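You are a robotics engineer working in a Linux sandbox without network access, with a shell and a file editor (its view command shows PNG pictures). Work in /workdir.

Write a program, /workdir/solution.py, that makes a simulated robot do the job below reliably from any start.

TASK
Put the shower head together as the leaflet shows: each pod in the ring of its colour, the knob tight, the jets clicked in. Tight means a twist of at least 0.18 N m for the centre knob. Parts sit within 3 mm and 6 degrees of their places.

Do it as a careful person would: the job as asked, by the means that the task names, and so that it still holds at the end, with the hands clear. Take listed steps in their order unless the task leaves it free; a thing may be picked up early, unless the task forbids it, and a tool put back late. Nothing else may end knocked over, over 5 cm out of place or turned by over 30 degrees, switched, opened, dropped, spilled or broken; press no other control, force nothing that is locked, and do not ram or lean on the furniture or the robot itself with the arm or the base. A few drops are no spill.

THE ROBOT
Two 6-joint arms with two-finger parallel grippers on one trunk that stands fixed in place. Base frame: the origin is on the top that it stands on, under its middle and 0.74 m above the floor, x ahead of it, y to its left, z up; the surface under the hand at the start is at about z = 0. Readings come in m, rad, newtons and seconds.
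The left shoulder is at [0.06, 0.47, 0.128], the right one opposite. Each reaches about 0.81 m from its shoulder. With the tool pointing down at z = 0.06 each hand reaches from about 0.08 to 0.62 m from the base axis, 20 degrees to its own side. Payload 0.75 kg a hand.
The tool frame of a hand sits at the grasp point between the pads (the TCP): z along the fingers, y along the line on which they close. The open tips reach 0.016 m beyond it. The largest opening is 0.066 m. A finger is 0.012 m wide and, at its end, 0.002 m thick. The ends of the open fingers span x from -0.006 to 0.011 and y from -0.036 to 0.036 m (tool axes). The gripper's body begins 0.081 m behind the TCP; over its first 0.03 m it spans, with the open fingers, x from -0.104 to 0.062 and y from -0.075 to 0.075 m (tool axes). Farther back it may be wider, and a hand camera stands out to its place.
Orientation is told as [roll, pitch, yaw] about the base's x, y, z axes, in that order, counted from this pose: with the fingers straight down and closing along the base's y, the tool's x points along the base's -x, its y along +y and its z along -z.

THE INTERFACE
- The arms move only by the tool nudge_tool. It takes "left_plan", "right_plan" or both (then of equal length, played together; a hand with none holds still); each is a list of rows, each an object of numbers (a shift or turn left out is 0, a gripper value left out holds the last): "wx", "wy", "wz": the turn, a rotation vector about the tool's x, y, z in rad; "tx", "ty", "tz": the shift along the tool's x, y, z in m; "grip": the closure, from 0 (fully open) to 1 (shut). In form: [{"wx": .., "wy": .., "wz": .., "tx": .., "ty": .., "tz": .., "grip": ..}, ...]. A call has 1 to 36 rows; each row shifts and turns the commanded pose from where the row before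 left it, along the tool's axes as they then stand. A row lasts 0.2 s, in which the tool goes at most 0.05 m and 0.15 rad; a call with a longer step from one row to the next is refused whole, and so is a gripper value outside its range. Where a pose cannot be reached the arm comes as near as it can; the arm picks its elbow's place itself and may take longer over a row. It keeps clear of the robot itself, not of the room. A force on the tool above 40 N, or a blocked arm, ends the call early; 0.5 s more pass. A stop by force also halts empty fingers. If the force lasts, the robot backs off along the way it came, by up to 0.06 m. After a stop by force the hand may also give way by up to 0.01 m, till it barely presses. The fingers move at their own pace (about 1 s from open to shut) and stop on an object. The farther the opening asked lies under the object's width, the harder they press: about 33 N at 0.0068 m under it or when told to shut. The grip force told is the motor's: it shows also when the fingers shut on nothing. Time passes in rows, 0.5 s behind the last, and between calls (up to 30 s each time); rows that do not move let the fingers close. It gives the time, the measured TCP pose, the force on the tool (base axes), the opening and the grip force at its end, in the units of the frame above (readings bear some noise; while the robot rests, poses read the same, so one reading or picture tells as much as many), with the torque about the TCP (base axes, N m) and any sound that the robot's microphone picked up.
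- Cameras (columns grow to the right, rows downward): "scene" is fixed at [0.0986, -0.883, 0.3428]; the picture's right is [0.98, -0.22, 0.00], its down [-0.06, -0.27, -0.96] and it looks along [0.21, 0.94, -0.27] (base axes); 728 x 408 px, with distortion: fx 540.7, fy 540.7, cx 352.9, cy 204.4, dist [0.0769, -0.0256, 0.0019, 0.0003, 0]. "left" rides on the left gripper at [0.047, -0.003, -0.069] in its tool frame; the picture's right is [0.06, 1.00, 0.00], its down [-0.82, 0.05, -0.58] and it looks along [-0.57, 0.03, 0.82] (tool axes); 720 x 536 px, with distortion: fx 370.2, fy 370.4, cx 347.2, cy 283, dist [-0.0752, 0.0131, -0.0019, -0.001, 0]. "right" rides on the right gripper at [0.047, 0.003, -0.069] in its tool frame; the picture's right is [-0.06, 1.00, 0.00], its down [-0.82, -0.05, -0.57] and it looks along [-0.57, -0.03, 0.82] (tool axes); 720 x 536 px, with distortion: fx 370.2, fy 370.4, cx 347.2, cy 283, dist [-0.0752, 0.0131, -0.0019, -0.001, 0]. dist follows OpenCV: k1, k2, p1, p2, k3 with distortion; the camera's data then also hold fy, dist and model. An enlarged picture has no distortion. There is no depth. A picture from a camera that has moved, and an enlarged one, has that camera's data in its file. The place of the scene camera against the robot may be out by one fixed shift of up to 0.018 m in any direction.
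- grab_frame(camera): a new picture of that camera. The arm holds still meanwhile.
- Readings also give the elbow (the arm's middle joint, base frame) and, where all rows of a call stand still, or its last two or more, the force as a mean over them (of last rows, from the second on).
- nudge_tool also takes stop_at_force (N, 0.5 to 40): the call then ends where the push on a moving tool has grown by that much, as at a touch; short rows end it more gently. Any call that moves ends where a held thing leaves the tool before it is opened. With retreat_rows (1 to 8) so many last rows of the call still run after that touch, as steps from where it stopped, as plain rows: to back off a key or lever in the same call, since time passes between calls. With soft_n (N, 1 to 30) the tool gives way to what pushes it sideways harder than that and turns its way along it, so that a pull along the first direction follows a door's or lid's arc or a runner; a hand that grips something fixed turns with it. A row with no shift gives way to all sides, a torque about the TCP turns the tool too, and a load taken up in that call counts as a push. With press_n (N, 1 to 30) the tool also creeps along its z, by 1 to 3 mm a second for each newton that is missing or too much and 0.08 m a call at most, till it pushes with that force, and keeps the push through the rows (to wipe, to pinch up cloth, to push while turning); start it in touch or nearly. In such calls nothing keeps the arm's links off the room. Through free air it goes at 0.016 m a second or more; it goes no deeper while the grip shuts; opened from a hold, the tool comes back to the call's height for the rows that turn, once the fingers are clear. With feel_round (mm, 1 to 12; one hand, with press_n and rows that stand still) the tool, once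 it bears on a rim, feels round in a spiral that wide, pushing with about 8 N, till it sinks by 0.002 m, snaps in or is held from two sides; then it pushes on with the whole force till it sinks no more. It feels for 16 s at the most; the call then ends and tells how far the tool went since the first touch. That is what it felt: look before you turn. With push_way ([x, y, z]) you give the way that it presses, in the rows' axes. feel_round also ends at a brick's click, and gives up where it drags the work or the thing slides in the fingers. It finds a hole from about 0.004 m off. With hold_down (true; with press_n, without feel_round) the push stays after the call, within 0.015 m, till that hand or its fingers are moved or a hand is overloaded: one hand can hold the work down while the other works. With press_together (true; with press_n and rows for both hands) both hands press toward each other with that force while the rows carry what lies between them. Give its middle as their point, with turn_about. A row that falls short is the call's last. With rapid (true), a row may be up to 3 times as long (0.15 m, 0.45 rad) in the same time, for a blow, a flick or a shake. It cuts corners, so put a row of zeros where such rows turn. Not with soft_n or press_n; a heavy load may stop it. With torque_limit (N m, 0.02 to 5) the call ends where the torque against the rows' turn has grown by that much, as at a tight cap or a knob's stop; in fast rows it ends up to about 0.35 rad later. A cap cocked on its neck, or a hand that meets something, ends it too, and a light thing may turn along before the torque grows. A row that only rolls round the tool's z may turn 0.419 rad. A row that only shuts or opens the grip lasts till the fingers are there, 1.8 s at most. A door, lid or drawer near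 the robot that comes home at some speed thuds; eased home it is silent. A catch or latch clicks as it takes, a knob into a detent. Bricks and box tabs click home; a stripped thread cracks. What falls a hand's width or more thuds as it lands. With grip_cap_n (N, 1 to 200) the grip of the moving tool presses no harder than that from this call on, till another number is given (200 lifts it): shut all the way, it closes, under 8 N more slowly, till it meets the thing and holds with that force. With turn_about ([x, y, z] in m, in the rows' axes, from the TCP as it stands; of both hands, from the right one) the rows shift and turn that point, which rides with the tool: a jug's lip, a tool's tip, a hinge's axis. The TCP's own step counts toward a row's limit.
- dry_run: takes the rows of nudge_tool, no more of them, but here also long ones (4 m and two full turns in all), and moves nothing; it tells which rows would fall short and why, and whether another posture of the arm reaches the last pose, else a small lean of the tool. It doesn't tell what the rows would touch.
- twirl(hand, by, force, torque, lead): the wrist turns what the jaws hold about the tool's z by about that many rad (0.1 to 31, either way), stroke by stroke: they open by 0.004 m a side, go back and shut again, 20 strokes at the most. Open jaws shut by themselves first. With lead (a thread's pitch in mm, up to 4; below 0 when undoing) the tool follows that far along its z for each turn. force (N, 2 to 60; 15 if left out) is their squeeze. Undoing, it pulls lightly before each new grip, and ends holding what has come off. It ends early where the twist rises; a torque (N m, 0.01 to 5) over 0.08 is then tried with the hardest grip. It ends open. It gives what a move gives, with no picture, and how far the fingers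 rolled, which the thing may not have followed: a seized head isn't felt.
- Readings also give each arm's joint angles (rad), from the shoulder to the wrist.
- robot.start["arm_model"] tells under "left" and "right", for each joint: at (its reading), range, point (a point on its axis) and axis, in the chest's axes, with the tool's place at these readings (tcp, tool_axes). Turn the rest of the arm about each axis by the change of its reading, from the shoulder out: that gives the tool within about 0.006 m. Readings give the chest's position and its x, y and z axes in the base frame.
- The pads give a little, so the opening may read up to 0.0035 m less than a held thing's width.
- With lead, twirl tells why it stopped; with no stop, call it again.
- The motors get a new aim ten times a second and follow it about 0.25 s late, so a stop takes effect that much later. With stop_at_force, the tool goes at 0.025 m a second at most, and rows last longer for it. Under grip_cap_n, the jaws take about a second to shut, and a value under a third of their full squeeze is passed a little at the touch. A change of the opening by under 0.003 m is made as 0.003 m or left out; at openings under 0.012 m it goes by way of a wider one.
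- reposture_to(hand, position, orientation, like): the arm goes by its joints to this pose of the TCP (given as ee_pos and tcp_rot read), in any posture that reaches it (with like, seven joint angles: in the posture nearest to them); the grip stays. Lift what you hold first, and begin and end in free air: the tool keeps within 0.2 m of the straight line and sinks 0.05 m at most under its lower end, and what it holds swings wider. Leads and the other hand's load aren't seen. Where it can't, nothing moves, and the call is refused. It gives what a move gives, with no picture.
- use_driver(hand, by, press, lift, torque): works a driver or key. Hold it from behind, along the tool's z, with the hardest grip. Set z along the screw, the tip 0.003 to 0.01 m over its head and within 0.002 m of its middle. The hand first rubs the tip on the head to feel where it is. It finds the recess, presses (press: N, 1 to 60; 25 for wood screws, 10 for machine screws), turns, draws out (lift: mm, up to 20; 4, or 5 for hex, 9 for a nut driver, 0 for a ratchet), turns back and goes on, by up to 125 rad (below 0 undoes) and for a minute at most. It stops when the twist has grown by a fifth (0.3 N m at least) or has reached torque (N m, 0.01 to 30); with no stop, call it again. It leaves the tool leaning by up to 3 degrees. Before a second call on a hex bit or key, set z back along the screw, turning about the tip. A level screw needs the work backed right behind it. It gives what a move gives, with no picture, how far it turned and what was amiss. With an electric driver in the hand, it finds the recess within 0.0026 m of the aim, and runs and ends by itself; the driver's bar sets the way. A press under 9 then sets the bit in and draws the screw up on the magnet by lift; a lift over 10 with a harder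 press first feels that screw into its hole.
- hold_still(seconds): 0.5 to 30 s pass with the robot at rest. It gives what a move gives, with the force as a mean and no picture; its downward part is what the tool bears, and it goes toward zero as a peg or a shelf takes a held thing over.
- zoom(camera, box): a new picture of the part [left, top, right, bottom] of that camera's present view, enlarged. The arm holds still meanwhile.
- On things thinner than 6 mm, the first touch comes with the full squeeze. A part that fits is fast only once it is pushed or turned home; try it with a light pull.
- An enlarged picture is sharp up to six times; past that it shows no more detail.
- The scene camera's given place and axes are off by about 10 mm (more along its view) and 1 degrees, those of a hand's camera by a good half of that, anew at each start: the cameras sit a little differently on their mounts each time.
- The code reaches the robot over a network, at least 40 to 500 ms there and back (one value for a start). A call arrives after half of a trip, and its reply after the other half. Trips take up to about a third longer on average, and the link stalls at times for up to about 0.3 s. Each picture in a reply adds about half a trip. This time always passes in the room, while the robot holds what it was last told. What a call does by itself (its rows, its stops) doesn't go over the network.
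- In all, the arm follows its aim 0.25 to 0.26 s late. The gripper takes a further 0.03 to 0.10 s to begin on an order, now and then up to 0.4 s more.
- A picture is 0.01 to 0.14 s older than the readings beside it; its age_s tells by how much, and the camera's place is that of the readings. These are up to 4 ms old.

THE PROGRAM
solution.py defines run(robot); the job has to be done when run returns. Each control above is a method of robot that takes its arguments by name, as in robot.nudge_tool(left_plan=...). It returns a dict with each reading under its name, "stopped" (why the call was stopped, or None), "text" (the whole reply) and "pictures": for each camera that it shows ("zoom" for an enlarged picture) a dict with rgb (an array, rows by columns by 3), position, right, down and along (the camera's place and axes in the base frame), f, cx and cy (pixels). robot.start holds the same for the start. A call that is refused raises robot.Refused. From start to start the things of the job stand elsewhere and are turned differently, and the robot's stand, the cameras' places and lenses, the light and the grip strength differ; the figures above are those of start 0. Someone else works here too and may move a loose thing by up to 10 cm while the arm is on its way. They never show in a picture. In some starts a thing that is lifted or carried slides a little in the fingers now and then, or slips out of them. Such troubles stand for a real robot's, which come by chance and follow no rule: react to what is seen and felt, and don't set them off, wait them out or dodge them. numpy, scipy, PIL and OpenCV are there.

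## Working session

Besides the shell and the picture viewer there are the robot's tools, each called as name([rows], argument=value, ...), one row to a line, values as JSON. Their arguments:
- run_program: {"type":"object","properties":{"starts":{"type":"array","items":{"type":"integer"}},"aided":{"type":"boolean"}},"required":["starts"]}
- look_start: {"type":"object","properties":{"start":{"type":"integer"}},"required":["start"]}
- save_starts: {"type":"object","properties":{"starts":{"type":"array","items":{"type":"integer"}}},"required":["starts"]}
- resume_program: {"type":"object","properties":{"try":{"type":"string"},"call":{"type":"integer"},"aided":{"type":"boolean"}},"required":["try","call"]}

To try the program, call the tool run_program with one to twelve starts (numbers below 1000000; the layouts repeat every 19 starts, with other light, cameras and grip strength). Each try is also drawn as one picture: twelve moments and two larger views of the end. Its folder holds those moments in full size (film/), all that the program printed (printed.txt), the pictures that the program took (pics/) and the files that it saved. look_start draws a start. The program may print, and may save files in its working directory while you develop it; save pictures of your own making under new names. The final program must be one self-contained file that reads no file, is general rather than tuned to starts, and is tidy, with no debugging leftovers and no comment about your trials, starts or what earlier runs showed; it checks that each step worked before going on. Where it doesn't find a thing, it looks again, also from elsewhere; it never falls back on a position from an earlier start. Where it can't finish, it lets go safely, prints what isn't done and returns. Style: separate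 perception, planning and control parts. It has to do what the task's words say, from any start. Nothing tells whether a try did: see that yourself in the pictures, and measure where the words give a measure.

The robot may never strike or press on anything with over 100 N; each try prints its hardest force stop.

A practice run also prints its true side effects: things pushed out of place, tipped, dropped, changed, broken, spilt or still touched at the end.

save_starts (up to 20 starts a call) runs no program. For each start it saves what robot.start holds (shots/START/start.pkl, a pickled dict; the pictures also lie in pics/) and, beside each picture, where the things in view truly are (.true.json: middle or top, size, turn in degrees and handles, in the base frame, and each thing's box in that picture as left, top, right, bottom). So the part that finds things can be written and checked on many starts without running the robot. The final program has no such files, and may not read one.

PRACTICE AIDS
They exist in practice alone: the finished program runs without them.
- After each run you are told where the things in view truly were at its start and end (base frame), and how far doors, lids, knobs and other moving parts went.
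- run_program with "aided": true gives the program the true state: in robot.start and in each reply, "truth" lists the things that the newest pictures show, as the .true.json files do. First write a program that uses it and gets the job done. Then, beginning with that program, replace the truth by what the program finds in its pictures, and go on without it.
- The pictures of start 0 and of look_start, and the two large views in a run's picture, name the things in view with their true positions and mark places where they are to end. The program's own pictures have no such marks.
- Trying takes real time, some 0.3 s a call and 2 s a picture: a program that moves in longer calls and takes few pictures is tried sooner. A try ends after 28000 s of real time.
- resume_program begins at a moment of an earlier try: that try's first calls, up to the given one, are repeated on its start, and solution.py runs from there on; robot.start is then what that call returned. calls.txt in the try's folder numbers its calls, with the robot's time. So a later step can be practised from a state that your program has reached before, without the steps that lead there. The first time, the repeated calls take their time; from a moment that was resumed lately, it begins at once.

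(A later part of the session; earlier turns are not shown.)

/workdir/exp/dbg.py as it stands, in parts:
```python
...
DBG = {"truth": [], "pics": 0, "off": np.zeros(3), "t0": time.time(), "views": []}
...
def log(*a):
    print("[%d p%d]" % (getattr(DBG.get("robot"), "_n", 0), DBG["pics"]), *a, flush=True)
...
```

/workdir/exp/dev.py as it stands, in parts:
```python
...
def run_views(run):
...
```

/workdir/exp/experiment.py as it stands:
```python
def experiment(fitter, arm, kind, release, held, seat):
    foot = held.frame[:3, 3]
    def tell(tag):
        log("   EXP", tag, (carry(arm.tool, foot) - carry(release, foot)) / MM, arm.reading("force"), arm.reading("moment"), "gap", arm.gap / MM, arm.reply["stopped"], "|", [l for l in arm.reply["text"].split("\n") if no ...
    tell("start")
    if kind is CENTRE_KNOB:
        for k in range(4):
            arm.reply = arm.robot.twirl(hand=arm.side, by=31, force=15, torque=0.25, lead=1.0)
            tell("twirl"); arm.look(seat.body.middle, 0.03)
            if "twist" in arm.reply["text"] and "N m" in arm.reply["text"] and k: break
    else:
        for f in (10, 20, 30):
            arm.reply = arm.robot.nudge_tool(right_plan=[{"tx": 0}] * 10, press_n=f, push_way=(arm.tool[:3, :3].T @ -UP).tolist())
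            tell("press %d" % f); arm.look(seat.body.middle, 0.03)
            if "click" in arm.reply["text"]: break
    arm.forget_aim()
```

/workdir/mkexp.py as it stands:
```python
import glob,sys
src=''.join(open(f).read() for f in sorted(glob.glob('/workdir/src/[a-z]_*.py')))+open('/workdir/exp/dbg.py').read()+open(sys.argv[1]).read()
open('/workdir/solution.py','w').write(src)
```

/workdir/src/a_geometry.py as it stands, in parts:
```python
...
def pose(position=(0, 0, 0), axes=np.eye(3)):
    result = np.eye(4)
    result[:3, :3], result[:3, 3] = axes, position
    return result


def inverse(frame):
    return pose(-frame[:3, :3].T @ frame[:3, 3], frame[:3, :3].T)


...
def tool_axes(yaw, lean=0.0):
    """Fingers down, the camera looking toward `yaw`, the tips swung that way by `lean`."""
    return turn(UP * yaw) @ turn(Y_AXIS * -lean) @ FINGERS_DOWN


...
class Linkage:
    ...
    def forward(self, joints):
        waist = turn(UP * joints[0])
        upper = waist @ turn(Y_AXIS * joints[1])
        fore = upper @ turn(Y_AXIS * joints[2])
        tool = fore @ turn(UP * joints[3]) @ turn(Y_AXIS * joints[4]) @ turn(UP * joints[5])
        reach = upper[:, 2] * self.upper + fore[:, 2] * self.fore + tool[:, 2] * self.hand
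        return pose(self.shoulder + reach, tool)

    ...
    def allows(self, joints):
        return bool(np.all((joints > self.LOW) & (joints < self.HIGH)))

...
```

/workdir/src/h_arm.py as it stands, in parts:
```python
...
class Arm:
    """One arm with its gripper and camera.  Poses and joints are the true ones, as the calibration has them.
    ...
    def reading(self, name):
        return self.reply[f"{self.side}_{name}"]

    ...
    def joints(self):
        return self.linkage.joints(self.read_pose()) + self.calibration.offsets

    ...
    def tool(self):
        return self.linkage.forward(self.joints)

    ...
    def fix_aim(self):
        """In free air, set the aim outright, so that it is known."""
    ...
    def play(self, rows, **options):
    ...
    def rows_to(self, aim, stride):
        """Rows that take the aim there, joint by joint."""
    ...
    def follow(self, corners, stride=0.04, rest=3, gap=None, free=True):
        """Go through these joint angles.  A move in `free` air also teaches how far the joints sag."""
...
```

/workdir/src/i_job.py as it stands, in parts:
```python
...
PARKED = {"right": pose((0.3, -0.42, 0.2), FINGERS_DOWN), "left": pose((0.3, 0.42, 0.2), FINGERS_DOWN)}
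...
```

run_program(starts=[4], aided=true)

```text
start 4: the program ran to its end; ended at 340 s after 147 calls; force stops 0; side effects: none; picture: runs/009_start4/film.png
truly, at the start (base frame, m): clay bead pod middle [0.193, 0.195, 0.008], turned 27.0 degrees; mineral bead pod middle [0.192, 0.119, 0.008], turned 72.0 degrees; carbon bead pod middle [0.246, 0.259, 0.02], turned 95.0 degrees; flow limiter middle [0.313, 0.106, 0.02], turned 176.0 degrees; channel plate middle [0.342, 0.25, 0.02], turned -33.0 degrees; massage rotor middle [0.374, 0.067, 0.018], turned -113.0 degrees; spray plate middle [0.365, -0.228, 0.019], turned -156.0 degrees; jet nozzle middle [0.483, 0.032, 0.02], turned 93.0 degrees; jet nozzle middle [0.241, -0.16, 0.02], turned -123.0 degrees; jet nozzle middle [0.233, -0.227, 0.02], turned 0.0 degrees; jet nozzle middle [0.307, -0.319, 0.02], turned 107.0 degrees; centre knob middle [0.479, -0.333, 0.021], turned -62.0 degrees; shower head body middle [0.354, -0.07, 0.044], turned -90.0 degrees; shower head parts board middle [0.36, -0.07, 0.015], turned -90.0 degrees; shower head leaflet middle [0.631, -0.079, 0.133], turned -89.0 degrees; small yellow t-shirt middle [0.295, 0.417, 0.03], its own corners (two of the hem, then the upper outer ends) [[0.241, 0.401, 0.001], [0.254, 0.463, 0.001], [0.277, 0.512, 0.001], [0.34, 0.399, 0.001]], the middle of its top edge [0.283, 0.468, 0.033], 21% lying open
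truly, at the end (base frame, m): clay bead pod middle [0.193, 0.195, 0.008], turned 27.0 degrees; mineral bead pod middle [0.192, 0.119, 0.008], turned 72.0 degrees; flow limiter middle [0.313, 0.106, 0.02], turned 176.0 degrees; channel plate middle [0.342, 0.25, 0.02], turned -33.0 degrees; massage rotor middle [0.374, 0.067, 0.018], turned -113.0 degrees; spray plate middle [0.365, -0.228, 0.019], turned -156.0 degrees; jet nozzle middle [0.483, 0.032, 0.02], turned 93.0 degrees; centre knob middle [0.479, -0.333, 0.021], turned -62.0 degrees; shower head body middle [0.354, -0.07, 0.044], turned -90.0 degrees; shower head parts board middle [0.36, -0.07, 0.015], turned -90.0 degrees; small yellow t-shirt middle [0.295, 0.417, 0.03], its own corners (two of the hem, then the upper outer ends) [[0.241, 0.401, 0.001], [0.254, 0.463, 0.001], [0.277, 0.512, 0.001], [0.34, 0.399, 0.001]], the middle of its top edge [0.283, 0.468, 0.033], 21% lying open; shower head leaflet middle [0.631, -0.079, 0.133], turned -89.0 degrees
t_moment: [0.03, 0.05, 0.05]
left_finger_gap: 0.0659
left_gripper_force: 0.1
left_joint angles: [0.206, -0.367, 0.0, 2.037, 0.005, 1.475, 0.208]
left_elbow: [0.0089, 0.4812, 0.4291]

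[4 p0] fix [-0.42  8.47 -0.09 -0.01  0.12 -0.42] [0.7, -0.2, 0.0] [0.03, 0.0, 0.01]
[5 p0] first + [ 3.95  9.17 -1.11 -3.5   2.    3.95] [-0.3, -1.1, 0.3] [0.06, -0.05, 0.04]
[6 p0] first - [ 5.43 44.6  10.47 -0.02  7.08  6.57] [-0.8, -0.2, -1.1] [-0.04, 0.05, 0.01]
[7 p0] again + [-0.64  3.72  1.34 -1.9  -2.09  1.29] [-0.7, -0.6, 0.4] [0.04, -0.08, 0.04]
[8 p0] again - [ 0.95 49.75  4.51  2.19 14.79  3.97] [-0.4, 0.4, -2.5] [-0.03, 0.08, -0.04]
[17 p0] after 0 + [-5.45  9.69  7.6   0.72  3.59 -3.65] [-3.2, -4.1, -1.3] [0.11, -0.07, 0.06]
[18 p0] after 0 - [ 1.55 51.07 -6.64  1.85 16.63  2.59] [0.8, 0.3, -1.8] [0.0, 0.07, -0.01]
[27 p0] after 1 + [-3.64  1.28  9.64  0.03 -9.03  0.17] [0.3, -0.4, 0.2] [0.08, -0.06, -0.05]
[28 p0] after 1 - [-0.4  41.85 15.59  1.73  1.62  0.67] [0.7, 1.1, -1.2] [-0.05, 0.06, 0.01]
[37 p0] after 2 + [ 1.39  7.31 -2.27 -5.87  0.11 -0.49] [1.4, 1.5, 0.6] [0.0, -0.04, 0.03]
[38 p0] after 2 - [  2.64  55.19 -10.86   3.94  20.65   0.59] [-0.3, -0.1, -1.4] [-0.02, 0.01, -0.03]
[39 p0] fix [-0.04  7.42  4.49 -2.13 -6.33 -0.95] [0.3, 0.7, 0.6] [0.01, -0.02, -0.01]
[40 p0] refixed + [-0.66  9.34 -1.81  0.19 -0.64 -1.83] [-0.1, -0.3, 0.6] [0.04, -0.02, -0.03]
[41 p0] refixed - [ 0.92 51.09  2.02  1.82  8.94 -0.03] [0.1, 0.9, -0.8] [-0.02, 0.08, 0.0]
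[42 p0] every row is in reach
[43 p0] right hand would fall short: row 1 (row 1: the arm is stretched; short by 0.386 m and 0.0 rad; no clear posture reaches the last pose from here)
[64 p0] joint 3 [ 0.   0.   0.   0.   5.2  5.2 10.1 10.1 10.1 10.1 10.1  2.1  2.1  2.1  2.1 -6.9 -6.9 -6.9 -6.9] others [-0.14  0.31  7.2  -6.91 -5.2   0.19]
[85 p0] joint 4 [ 0.   0.   0.   1.8  1.6  9.   9.   9.   9.  10.9  1.3  4.3  6.8 -0.6 -0.6 -0.6 -0.6 -4.6 -4.6] others [ 0.62  1.83  4.84 -1.93 -4.59 -0.27]
[106 p0] joint 5 [  0.   -0.   -0.   -0.   -0.    6.9   6.9   6.9   6.9   6.9   6.2   6.2   1.    1.    1.    1.   -4.3  -4.3 -11.4] others [ -0.27   1.18   1.17   2.9    6.59 -11.38]
[127 p0] joint 0 [-0.  -0.   1.2  3.1  5.5  7.8 10.2 10.2 10.2  9.   8.4  5.3  4.6  1.7  0.2 -0.6 -2.8 -3.2 -6.4] others [-6.44  2.03  3.86 -1.84 -1.81 -0.34]
[148 p0] joint 2 [  0.3   0.3   7.9  12.9  15.   13.6  17.7  16.5  11.   10.4  10.4  12.6   9.6   9.3  -1.2  -7.2  -7.8 -10.5 -14.3] others [  0.67   4.52 -14.34  -0.07   7.83   0.7 ]
```

```bash
cd /workdir
cat > exp/e6.py <<'E'
def run(robot):
    DBG["robot"]=robot
    np.set_printoptions(precision=1)
    a=Arm(robot,'right');l=Arm(robot,'left');l.fix_aim();l.follow([l.linkage.joints(PARKED['left'])])
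    a.fix_aim()
    A=a.linkage.joints(pose([0.41,-0.08,0.12],tool_axes(0.8)));D=np.array([25,70,35,25,35,25])*1e-3
    def ramp(s,n=14):
        rows=a.rows_to(A-s*D*1.3,0.04)+[a.STILL]
        for q in np.linspace(A-s*D*1.3,A,n+1)[1:]: rows+=a.rows_to(q,0.04)
        a.play(rows+[a.STILL]*4);return (a.joints-a.aim)*1e3
    def both(tag,n=14):
        p,m=ramp(1,n),ramp(-1,n);log(tag,'centre',(p+m)/2,'half',(m-p)/2)
    a.follow([A],free=False)
    for k in range(4): both('slow')
    for k in range(3): both('quick',3)
    a.aim_known=False;a.fix_aim();both('refixed');both('refixed')
    for k in range(30): a.play([a.STILL]*3)
    both('30 still calls')
    rng=np.random.default_rng(0)
    for k in range(2):
        for i in range(8):
            T=pose([rng.uniform(.25,.36),rng.uniform(-.35,-.1),rng.uniform(.16,.22)],tool_axes(0.5+rng.uniform(-2.3,2.3),rng.uniform(-.2,.3)))
            q=a.linkage.joints(T)
            if a.linkage.allows(q): a.follow([q],free=False,rest=0)
        both('big moves');both('again')
    a.aim_known=False;a.fix_aim();both('refixed')
    q0=a.joints
    for k in range(8): a.play([{'wz':0.0004,'tz':-0.00004}]*36)
    log('tiny rows: expect 115 mrad, 11.5mm',(a.joints-q0)*1e3,(a.tool[:3,3]-a.linkage.forward(q0)[:3,3])*1e3)
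E
python mkexp.py exp/e6.py
```

```text
(no output)
```

run_program(starts=[4], aided=true)

```text
start 4: the program ran to its end; ended at 321 s after 90 calls; force stops 0; side effects: none; picture: runs/010_start4/film.png
truly, at the start (base frame, m): clay bead pod middle [0.193, 0.195, 0.008], turned 27.0 degrees; mineral bead pod middle [0.192, 0.119, 0.008], turned 72.0 degrees; carbon bead pod middle [0.246, 0.259, 0.02], turned 95.0 degrees; flow limiter middle [0.313, 0.106, 0.02], turned 176.0 degrees; channel plate middle [0.342, 0.25, 0.02], turned -33.0 degrees; massage rotor middle [0.374, 0.067, 0.018], turned -113.0 degrees; spray plate middle [0.365, -0.228, 0.019], turned -156.0 degrees; jet nozzle middle [0.483, 0.032, 0.02], turned 93.0 degrees; jet nozzle middle [0.241, -0.16, 0.02], turned -123.0 degrees; jet nozzle middle [0.233, -0.227, 0.02], turned 0.0 degrees; jet nozzle middle [0.307, -0.319, 0.02], turned 107.0 degrees; centre knob middle [0.479, -0.333, 0.021], turned -62.0 degrees; shower head body middle [0.354, -0.07, 0.044], turned -90.0 degrees; shower head parts board middle [0.36, -0.07, 0.015], turned -90.0 degrees; shower head leaflet middle [0.631, -0.079, 0.133], turned -89.0 degrees; small yellow t-shirt middle [0.295, 0.417, 0.03], its own corners (two of the hem, then the upper outer ends) [[0.241, 0.401, 0.001], [0.254, 0.463, 0.001], [0.277, 0.512, 0.001], [0.34, 0.399, 0.001]], the middle of its top edge [0.283, 0.468, 0.033], 21% lying open
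truly, at the end (base frame, m): clay bead pod middle [0.193, 0.195, 0.008], turned 27.0 degrees; mineral bead pod middle [0.192, 0.119, 0.008], turned 72.0 degrees; flow limiter middle [0.314, 0.106, 0.02], turned 176.0 degrees; channel plate middle [0.343, 0.25, 0.02], turned -33.0 degrees; massage rotor middle [0.375, 0.067, 0.018], turned -113.0 degrees; spray plate middle [0.365, -0.228, 0.019], turned -156.0 degrees; jet nozzle middle [0.484, 0.032, 0.02], turned 93.0 degrees; centre knob middle [0.479, -0.333, 0.021], turned -62.0 degrees; shower head body middle [0.356, -0.07, 0.044], turned -90.0 degrees; shower head parts board middle [0.361, -0.07, 0.015], turned -90.0 degrees; small yellow t-shirt middle [0.295, 0.417, 0.03], its own corners (two of the hem, then the upper outer ends) [[0.241, 0.401, 0.001], [0.254, 0.463, 0.001], [0.277, 0.512, 0.001], [0.34, 0.399, 0.001]], the middle of its top edge [0.283, 0.468, 0.033], 21% lying open; shower head leaflet middle [0.631, -0.079, 0.133], turned -89.0 degrees
[7 p0] slow centre [-0.4 25.4  5.  -1.4 -0.9 -4.3] half [ 0.9 20.2  3.5  3.5  3.7  1.7]
[9 p0] slow centre [-0.2 25.8  7.7 -0.8 -2.9 -1.2] half [ 1.1 18.5  5.5  2.9 -0.5  0.9]
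[11 p0] slow centre [ 0.1 26.9  4.6 -0.3 -2.5 -2.9] half [ 1.3 19.7  5.2  4.7  5.9  3. ]
[13 p0] slow centre [ 0.4 33.8 -5.8  0.3  8.5 -3.7] half [ 0.5 22.5  4.   2.1  3.   1.4]
[15 p0] quick centre [-0.8 32.6 -6.1  4.2  7.8 -5.1] half [ 0.8 20.8  7.7  2.1  3.   1.7]
[17 p0] quick centre [-1.3 30.2 -8.2  2.3 10.5 -3.5] half [ 3.  19.9  4.9  0.2  3.8  5.9]
[19 p0] quick centre [-1.7 32.6 -6.4  3.4  9.2 -2.9] half [ 2.1 22.2  1.8  1.2  6.5  2. ]
[22 p0] refixed centre [ 1.  27.6  5.  -2.1  1.  -1.4] half [ 1.6 23.9  1.8  2.8  5.8  2.9]
[24 p0] refixed centre [-0.9 24.   8.8  1.2 -2.3 -4.5] half [ 3.7 21.8  2.6 -0.8  6.2  4.2]
[56 p0] 30 still calls centre [-0.4 28.9  3.7 -0.6  5.  -1.4] half [ 0.6 19.6  4.7  3.   1.2  0.4]
[66 p0] big moves centre [-0.8 28.   4.3  1.4  2.7 -0.9] half [ 1.4 22.4  1.4  3.2  7.1  0.3]
[68 p0] again centre [-0.4 31.9 -1.4 -0.5  9.6 -2.5] half [ 1.7 19.4  5.6  1.1  2.9  0.6]
[78 p0] big moves centre [-0.  35.4 -9.1  1.4  8.7 -1.1] half [ 2.9 22.2  3.3 -0.7  5.5  2.9]
[80 p0] again centre [-2.  38.1 -9.4  3.6 13.3 -3.1] half [ 3.5 19.1  5.5 -1.   1.5  1.5]
[83 p0] refixed centre [-0.4 28.5  2.5  0.2 -2.  -2. ] half [ 1.5 20.3  2.2 -1.9  4.6  4. ]
[91 p0] tiny rows: expect 115 mrad, 11.5mm [-1.5 -9.5  5.8  0.6 -8.9 94.4] [1.  0.1 3.2]
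```

```bash
cd /workdir
cat > exp/e7.py <<'E'
def run(robot):
    DBG["robot"]=robot
    np.set_printoptions(precision=1)
    a=Arm(robot,'right')
    a.fix_aim()
    T=pose([0.56,-0.47,0.12],tool_axes(0));T=pose([0.33,-0.12,0.17],tool_axes(np.arctan2(.35,.27)))
    A=a.linkage.joints(T)
    a.follow([A],free=False)
    def stair(tag,key,step,n,still=12):
        a.aim_known=False;a.sag[1]=0.025;a.fix_aim();a.play([a.STILL]*10)
        q0=a.joints;T0=a.tool;print(tag)
        for k in range(n+1):
            a.play([{key:step if k else 0.0}]+[a.STILL]*still)
            D=inverse(T0)@a.tool;R=T0[:3,:3].T
            if still>5 or k%8==0: print('  %5.2f'%(k*step*1e3),'q',(a.joints-q0)*1e3,'p',D[:3,3]*1e3,'F',R@a.reading('force'),'M',(R@a.reading('moment'))*100)
    stair('roll','wz',0.001,14)
    stair('side','ty',0.00025,14)
    stair('side long','ty',0.00025,40,1)
    stair('side long tiny','ty',0.00004,40,1)
    stair('roll long','wz',0.002,32,1)
    stair('radial','tx',0.00025,14)
E
python mkexp.py exp/e7.py
```

```text
(no output)
```

run_program(starts=[4], aided=true)

```text
start 4: the program ran to its end; ended at 343 s after 174 calls; force stops 0; side effects: none; picture: runs/011_start4/film.png
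truly, at the start (base frame, m): clay bead pod middle [0.193, 0.195, 0.008], turned 27.0 degrees; mineral bead pod middle [0.192, 0.119, 0.008], turned 72.0 degrees; carbon bead pod middle [0.246, 0.259, 0.02], turned 95.0 degrees; flow limiter middle [0.313, 0.106, 0.02], turned 176.0 degrees; channel plate middle [0.342, 0.25, 0.02], turned -33.0 degrees; massage rotor middle [0.374, 0.067, 0.018], turned -113.0 degrees; spray plate middle [0.365, -0.228, 0.019], turned -156.0 degrees; jet nozzle middle [0.483, 0.032, 0.02], turned 93.0 degrees; jet nozzle middle [0.241, -0.16, 0.02], turned -123.0 degrees; jet nozzle middle [0.233, -0.227, 0.02], turned 0.0 degrees; jet nozzle middle [0.307, -0.319, 0.02], turned 107.0 degrees; centre knob middle [0.479, -0.333, 0.021], turned -62.0 degrees; shower head body middle [0.354, -0.07, 0.044], turned -90.0 degrees; shower head parts board middle [0.36, -0.07, 0.015], turned -90.0 degrees; shower head leaflet middle [0.631, -0.079, 0.133], turned -89.0 degrees; small yellow t-shirt middle [0.295, 0.417, 0.03], its own corners (two of the hem, then the upper outer ends) [[0.241, 0.401, 0.001], [0.254, 0.463, 0.001], [0.277, 0.512, 0.001], [0.34, 0.399, 0.001]], the middle of its top edge [0.283, 0.468, 0.033], 21% lying open
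truly, at the end (base frame, m): clay bead pod middle [0.193, 0.195, 0.008], turned 27.0 degrees; mineral bead pod middle [0.192, 0.119, 0.008], turned 72.0 degrees; carbon bead pod middle [0.246, 0.259, 0.02], turned 95.0 degrees; flow limiter middle [0.313, 0.106, 0.02], turned 176.0 degrees; channel plate middle [0.342, 0.25, 0.02], turned -33.0 degrees; massage rotor middle [0.374, 0.067, 0.018], turned -113.0 degrees; spray plate middle [0.365, -0.228, 0.019], turned -156.0 degrees; jet nozzle middle [0.483, 0.032, 0.02], turned 93.0 degrees; shower head body middle [0.354, -0.07, 0.044], turned -90.0 degrees; shower head parts board middle [0.36, -0.07, 0.015], turned -90.0 degrees; shower head leaflet middle [0.631, -0.079, 0.133], turned -89.0 degrees; small yellow t-shirt middle [0.295, 0.417, 0.03], its own corners (two of the hem, then the upper outer ends) [[0.241, 0.401, 0.001], [0.254, 0.463, 0.001], [0.277, 0.512, 0.001], [0.34, 0.399, 0.001]], the middle of its top edge [0.283, 0.468, 0.033], 21% lying open
.7 6.7 1.6] F [-1.9  0.6  0.8] M [ 1.6 -1.3 -1. ]
side long tiny
   0.00 q [0. 0. 0. 0. 0. 0.] p [0. 0. 0.] F [-3.2  0.4 -1.1] M [4.6 9.1 2.1]
   0.32 q [ 0.2 -0.2  0.6  0.  -0.4  0.2] p [0.1 0.1 0.1] F [-3.5  0.  -1.4] M [ 4.2  8.3 -4.9]
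   0.64 q [ 0.2 -0.2  0.6  0.  -0.4  0.2] p [0.1 0.1 0.1] F [-3.3  0.5 -1.3] M [ 1.1  9.4 -2. ]
   0.96 q [ 0.2 -0.2  0.6  0.  -0.4  0.2] p [0.1 0.1 0.1] F [-3.   0.8 -1.5] M [ 4.2  8.3 -5.9]
   1.28 q [ 0.2 -0.2  0.6  0.  -0.4  0.2] p [0.1 0.1 0.1] F [-3.   0.  -1.4] M [5.1 4.9 0.1]
   1.60 q [ 0.  -0.4  1.   0.  -0.6  0. ] p [0.1 0.  0.1] F [-3.2  0.6 -0.7] M [ 4.1  8.3 -2.9]
roll long
   0.00 q [0. 0. 0. 0. 0. 0.] p [0. 0. 0.] F [-2.8  0.7 -1.3] M [-1.3  4.8  3. ]
  16.00 q [-0.3 -0.8  1.1 -0.8 -1.3 11.8] p [ 0.  -0.3  0. ] F [-1.   0.2 -0.4] M [-1.8 -2.4 -2. ]
  32.00 q [-0.3 -0.2  0.6 -0.3 -0.3 29.7] p [ 0.1 -0.2  0.1] F [-3.7 -0.1 -1.3] M [0.5 2.2 0. ]
  48.00 q [-0.2 -0.2  0.7 -2.  -0.1 42. ] p [ 0.1 -0.5  0.1] F [-1.   1.   0.6] M [-4.4 -5.5  1.9]
  64.00 q [ 0.  -0.4  0.6 -1.6  1.2 58.2] p [ 0.4 -0.3  0. ] F [ 0.  -0.1 -0.2] M [-4.9 -7.7  2.9]
radial
   0.00 q [0. 0. 0. 0. 0. 0.] p [0. 0. 0.] F [-1.8 -0.4 -0.3] M [-4.9 -1.  -1.1]
   0.25 q [0. 0. 0. 0. 0. 0.] p [0. 0. 0.] F [-1.2 -0.1 -0. ] M [ 0.7  0.7 -1. ]
   0.50 q [0. 0. 0. 0. 0. 0.] p [0. 0. 0.] F [-1.4 -0.6 -0.5] M [ 2.3 -2.  -1.9]
   0.75 q [ 0.4 -0.2  2.3  0.2 -0.2  0.4] p [0.5 0.2 0.6] F [-1.8 -1.  -0.6] M [-3.6 -0.9  3.9]
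   1.00 q [ 0.4 -0.2  2.3  0.2 -0.2  0.4] p [0.5 0.2 0.6] F [-1.6  0.3  0.1] M [-2.8 -0.2 -0.1]
   1.25 q [0.3 0.1 3.2 0.4 0.6 0.2] p [0.9 0.1 1. ] F [-3.5  1.  -0.9] M [-2.9  1.3 -0.1]
   1.50 q [0.3 0.1 3.2 0.4 0.6 0.2] p [0.9 0.1 1. ] F [-4.   1.  -0.7] M [-2.3  3.4 -2.1]
   1.75 q [ 0.1 -0.6  7.   0.5 -0.5  0.1] p [1.6 0.  1.8] F [-3.   0.3 -0.9] M [-5.3  6.1  1.8]
   2.00 q [ 0.1 -0.6  7.   0.5 -0.5  0.1] p [1.6 0.  1.8] F [-3.8  0.3 -0.9] M [ 1.9  5.1 -1. ]
   2.25 q [ 0.1 -0.6  7.   0.5 -0.5  0.1] p [1.6 0.  1.8] F [-4.3  0.3 -0.1] M [-0.5  7.1  3.9]
   2.50 q [ 0.1 -0.6  7.   0.5 -0.5  0.1] p [1.6 0.  1.8] F [-3.7 -0.1 -1.1] M [0.2 9.2 0.9]
   2.75 q [-0.4 -0.6 10.2  0.8 -0.6 -0.5] p [ 2.3 -0.2  2.8] F [-4.5  1.1 -1.1] M [-0.6 11.3 -1.1]
   3.00 q [-0.4 -0.6 10.2  0.8 -0.6 -0.5] p [ 2.3 -0.2  2.8] F [-3.7  0.1 -2.4] M [0.2 9.2 0.9]
   3.25 q [-0.4 -0.6 10.2  0.8 -0.6 -0.5] p [ 2.3 -0.2  2.8] F [-3.8 -0.2 -0.9] M [-2.5  7.6 -3.1]
   3.50 q [-0.3 -0.3 14.5  0.1 -1.2 -0.3] p [ 3.2 -0.4  4.2] F [-4.2  1.  -1. ] M [-1.3 11.9 -2.1]
```

```bash
cd /workdir && head -36 $(ls -d runs/*_start4 | tail -1)/printed.txt
```

```text
roll
   0.00 q [0. 0. 0. 0. 0. 0.] p [0. 0. 0.] F [-3.1  0.2 -1.1] M [1.1 8.  1. ]
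   1.00 q [-0.6  1.7 -0.8  0.   2.1  0.4] p [ 0.2 -0.3  0.5] F [-2.4 -0.  -1. ] M [ 1.7  8.8 -1. ]
   2.00 q [-0.6  1.7 -0.8  0.   2.1  0.4] p [ 0.2 -0.3  0.5] F [-2.3 -0.1  0.3] M [2.4 3.2 0. ]
   3.00 q [-0.6  1.7 -0.8  0.   2.1  0.4] p [ 0.2 -0.3  0.5] F [-3.3  0.3 -0.4] M [ 3.6 11.1 -1. ]
   4.00 q [-0.6  1.7 -0.8  0.   2.1  0.4] p [ 0.2 -0.3  0.5] F [-3.3  0.8 -1.5] M [ 4.9  6.3 -1.9]
   5.00 q [-0.6  1.7 -0.5  0.   1.8  0.4] p [ 0.2 -0.3  0.6] F [-2.8 -0.5 -0.9] M [-0.5  9.2 -0. ]
   6.00 q [-0.4  1.   0.2 -2.9  0.8  6.9] p [ 0.2 -0.8  0.5] F [-0.9  0.7 -0.1] M [-1.7 -8.8 -3. ]
   7.00 q [-0.4  1.   0.2 -2.9  0.8  6.9] p [ 0.2 -0.8  0.5] F [-0.1 -0.2  0.9] M [-2.9 -5.4  2. ]
   8.00 q [-0.4  1.   0.2 -2.9  0.8  6.9] p [ 0.2 -0.8  0.5] F [-0.9 -0.2  0.4] M [-2.4 -9.6  2. ]
   9.00 q [-0.4  1.   0.2 -2.9  0.8  6.9] p [ 0.2 -0.8  0.5] F [-1.5  0.2  0.1] M [ -0.2 -10.    1. ]
  10.00 q [-0.4  1.   0.2 -2.9  0.8  6.9] p [ 0.2 -0.8  0.5] F [-0.7  0.4  0.2] M [-3.1 -9.  -0. ]
  11.00 q [-0.4  1.   0.2 -2.9  0.8  6.9] p [ 0.2 -0.8  0.5] F [-1.5  0.  -0.4] M [-4.5 -9.1 -1.1]
  12.00 q [-0.4  1.   0.2 -2.9  0.8  6.9] p [ 0.2 -0.8  0.5] F [-1.6  0.2  0.9] M [-1.1 -8.  -0. ]
  13.00 q [-0.4  1.   0.2 -2.9  0.8  6.9] p [ 0.2 -0.8  0.5] F [-1.5  0.4 -0.8] M [-0.3 -8.6 -1. ]
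  14.00 q [-0.4  0.7  0.6 -0.8  0.7  9.7] p [ 0.2 -0.3  0.5] F [-1.4 -0.8 -0.4] M [ 2.6 -3.2 -0.9]
side
   0.00 q [0. 0. 0. 0. 0. 0.] p [0. 0. 0.] F [-2.9  0.2 -0.8] M [ 4.9  7.7 -2.9]
   0.25 q [0. 0. 0. 0. 0. 0.] p [0. 0. 0.] F [-1.8  0.2 -1.4] M [2.9 5.3 0. ]
   0.50 q [0. 0. 0. 0. 0. 0.] p [0. 0. 0.] F [-2.2 -0.3 -0.5] M [2.3 4.5 2. ]
   0.75 q [0. 0. 0. 0. 0. 0.] p [0. 0. 0.] F [-3.1 -0.3 -1.6] M [3.7 4.7 1.1]
   1.00 q [ 0.4  0.  -0.  -1.   0.   2.5] p [ 0. -0.  0.] F [-2.1  0.2 -1.3] M [1. 3. 4.]
   1.25 q [ 0.4  0.  -0.  -1.   0.   2.5] p [ 0. -0.  0.] F [-1.9  0.1  0.2] M [ 2.4  4.5 -4. ]
   1.50 q [ 0.4  0.  -0.  -1.   0.   2.5] p [ 0. -0.  0.] F [-2.5 -0.7 -1.1] M [-0.5  4.2 -2. ]
   1.75 q [ 0.4  0.  -0.  -1.   0.   2.5] p [ 0. -0.  0.] F [-2.1  0.  -0.5] M [ 3.1  3.9 -2. ]
   2.00 q [ 1.  -0.8  6.3 -0.9 -3.4  3.1] p [0.8 0.2 1.5] F [-2.  -0.2 -0.8] M [2.2 5.9 0. ]
   2.25 q [ 1.  -0.8  6.3 -0.9 -3.4  3.1] p [0.8 0.2 1.5] F [-1.4 -0.4 -0. ] M [1.2 1.6 1. ]
   2.50 q [ 1.  -0.8  6.3 -0.9 -3.4  3.1] p [0.8 0.2 1.5] F [-2.  -0.1 -0.4] M [ 0.2 -1.4 -1. ]
   2.75 q [ 1.5 -1.   6.5 -0.9 -3.5  5.6] p [0.8 0.5 1.5] F [-2.3 -1.  -0. ] M [ 1.3  1.6 -1. ]
   3.00 q [ 1.5 -1.   6.5 -0.9 -3.5  5.6] p [0.8 0.5 1.5] F [-1.4 -0.5 -0.3] M [6.7 3.6 0.1]
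   3.25 q [ 1.5 -1.   6.5 -0.9 -3.5  5.6] p [0.8 0.5 1.5] F [-1.6 -0.2  0.4] M [ 1.4  0.2 -1. ]
   3.50 q [ 2.1 -0.8  6.3 -0.9 -3.4  6.2] p [0.8 0.7 1.5] F [-1.6 -1.2 -0.6] M [ 2.1 -5.5 -2.9]
side long
   0.00 q [0. 0. 0. 0. 0. 0.] p [0. 0. 0.] F [-3.1  0.2 -0.6] M [0.6 7.2 1. ]
   2.00 q [ 0.3  0.1  5.6  0.1 -1.7  0.3] p [0.9 0.1 1.7] F [-1.9 -0.3 -1. ] M [2.2 5.9 0. ]
   4.00 q [ 2.9 -0.4  6.   0.1 -1.6  2.9] p [1.1 1.3 1.6] F [-3.  -0.6 -0.8] M [ 2.5  3.1 -1. ]
```

```bash
cd /workdir && ls -la . src exp && wc -l src/*.py && cat build.py mkexp.py
```

```text
.:
total 136
drwxr-xr-x  9 agent agent  4096 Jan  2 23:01 .
drwxr-xr-x 22 root  root   4096 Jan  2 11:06 ..
-rw-r--r--  1 agent agent   684 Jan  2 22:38 build.py
drwxr-xr-x  2 agent agent  4096 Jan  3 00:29 exp
-rw-r--r--  1 agent agent   202 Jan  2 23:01 mkexp.py
drwxr-xr-x  2 agent agent  4096 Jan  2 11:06 pics
drwxr-xr-x 23 agent agent  4096 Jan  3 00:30 runs
drwxr-xr-x 21 agent agent  4096 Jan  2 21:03 shots
-rw-r--r--  1 agent agent 89547 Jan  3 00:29 solution.py
drwxr-xr-x  2 agent agent  4096 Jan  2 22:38 src
drwxr-xr-x  3 agent agent  4096 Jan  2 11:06 start0
drwxr-xr-x  2 agent agent  4096 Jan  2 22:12 v

exp:
total 5152
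drwxr-xr-x 2 agent agent    4096 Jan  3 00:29 .
drwxr-xr-x 9 agent agent    4096 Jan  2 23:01 ..
-rw-r--r-- 1 agent agent    4199 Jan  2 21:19 base.py
-rw-r--r-- 1 agent agent    1564 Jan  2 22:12 bowl.pkl
-rw-r--r-- 1 agent agent    1707 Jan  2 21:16 cal.py
-rw-r--r-- 1 agent agent    6929 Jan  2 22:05 cals.pkl
-rw-r--r-- 1 agent agent    3131 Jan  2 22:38 dbg.py
-rw-r--r-- 1 agent agent    2737 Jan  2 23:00 dev.py
-rw-r--r-- 1 agent agent     630 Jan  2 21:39 ds.py
-rw-r--r-- 1 agent agent    1037 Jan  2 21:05 e1.py
-rw-r--r-- 1 agent agent    1604 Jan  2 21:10 e2.py
-rw-r--r-- 1 agent agent    2153 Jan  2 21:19 e3.py
-rw-r--r-- 1 agent agent    4930 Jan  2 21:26 e4.py
-rw-r--r-- 1 agent agent    1558 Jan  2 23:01 e5.py
-rw-r--r-- 1 agent agent    1449 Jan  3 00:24 e6.py
-rw-r--r-- 1 agent agent     953 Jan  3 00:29 e7.py
-rw-r--r-- 1 agent agent    1007 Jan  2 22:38 experiment.py
-rw-r--r-- 1 agent agent   19069 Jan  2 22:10 fits.pkl
-rw-r--r-- 1 agent agent    1485 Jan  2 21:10 k1.py
-rw-r--r-- 1 agent agent    1422 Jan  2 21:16 kin.py
-rw-r--r-- 1 agent agent 5073038 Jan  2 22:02 m.pkl
-rw-r--r-- 1 agent agent    1977 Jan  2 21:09 m1.py
-rw-r--r-- 1 agent agent     755 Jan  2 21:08 mont.py
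-rw-r--r-- 1 agent agent    2882 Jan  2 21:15 plate.py
-rw-r--r-- 1 agent agent    3208 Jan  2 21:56 rz.py
-rw-r--r-- 1 agent agent     968 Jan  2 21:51 t1.py
-rw-r--r-- 1 agent agent    1244 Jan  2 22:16 t10.py
-rw-r--r-- 1 agent agent     914 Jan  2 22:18 t11.py
-rw-r--r-- 1 agent agent     167 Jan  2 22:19 t12.py
-rw-r--r-- 1 agent agent    2363 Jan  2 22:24 t13.py
-rw-r--r-- 1 agent agent     785 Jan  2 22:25 t14.py
-rw-r--r-- 1 agent agent     913 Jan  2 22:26 t15.py
-rw-r--r-- 1 agent agent    1280 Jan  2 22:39 t16.py
-rw-r--r-- 1 agent agent     854 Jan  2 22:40 t17.py
-rw-r--r-- 1 agent agent     677 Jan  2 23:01 t18.py
-rw-r--r-- 1 agent agent    1175 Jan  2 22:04 t2.py
-rw-r--r-- 1 agent agent     848 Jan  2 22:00 t3.py
-rw-r--r-- 1 agent agent    1805 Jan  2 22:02 t4.py
-rw-r--r-- 1 agent agent    1027 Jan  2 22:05 t5.py
-rw-r--r-- 1 agent agent    2329 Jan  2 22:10 t6.py
-rw-r--r-- 1 agent agent    1046 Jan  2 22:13 t7.py
-rw-r--r-- 1 agent agent    1337 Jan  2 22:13 t8.py
-rw-r--r-- 1 agent agent     751 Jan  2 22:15 t9.py

src:
total 108
drwxr-xr-x 2 agent agent  4096 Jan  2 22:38 .
drwxr-xr-x 9 agent agent  4096 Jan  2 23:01 ..
-rw-r--r-- 1 agent agent  5484 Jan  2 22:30 a_geometry.py
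-rw-r--r-- 1 agent agent  7931 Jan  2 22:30 b_shapes.py
-rw-r--r-- 1 agent agent 16812 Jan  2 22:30 c_sight.py
-rw-r--r-- 1 agent agent  3174 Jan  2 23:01 d_calib.py
-rw-r--r-- 1 agent agent 10010 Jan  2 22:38 e_search.py
-rw-r--r-- 1 agent agent  5734 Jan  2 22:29 f_scene.py
-rw-r--r-- 1 agent agent 12612 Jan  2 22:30 g_plan.py
-rw-r--r-- 1 agent agent  7570 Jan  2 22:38 h_arm.py
-rw-r--r-- 1 agent agent 16136 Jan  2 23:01 i_job.py
  154 src/a_geometry.py
  152 src/b_shapes.py
  365 src/c_sight.py
   62 src/d_calib.py
  189 src/e_search.py
  121 src/f_scene.py
  267 src/g_plan.py
  153 src/h_arm.py
  316 src/i_job.py
 1779 total
"""build.py [final] [resume=state.pkl]"""
import glob,sys,re
src=''.join(open(f).read().rstrip('\n')+'\n' for f in sorted(glob.glob('/workdir/src/[a-z]_*.py')))
if 'final' in sys.argv:
    src=''.join(l for l in src.splitlines(True) if not l.rstrip().endswith('#DBG'))
else:
    res=[a[7:] for a in sys.argv if a.startswith('resume=')]
    src=src.replace("    bench = Bench(robot)\n","    bench = make_bench(robot)\n")
    src+=open('/workdir/exp/dbg.py').read()+open('/workdir/exp/experiment.py').read()
    src+='RESUME = %r\n'%(open(res[0],'rb').read() if res else None)
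compile(src,'solution.py','exec')
open('/workdir/solution.py','w').write(src)
print(src.count('\n'),'lines')
import glob,sys
src=''.join(open(f).read() for f in sorted(glob.glob('/workdir/src/[a-z]_*.py')))+open('/workdir/exp/dbg.py').read()+open(sys.argv[1]).read()
open('/workdir/solution.py','w').write(src)
```

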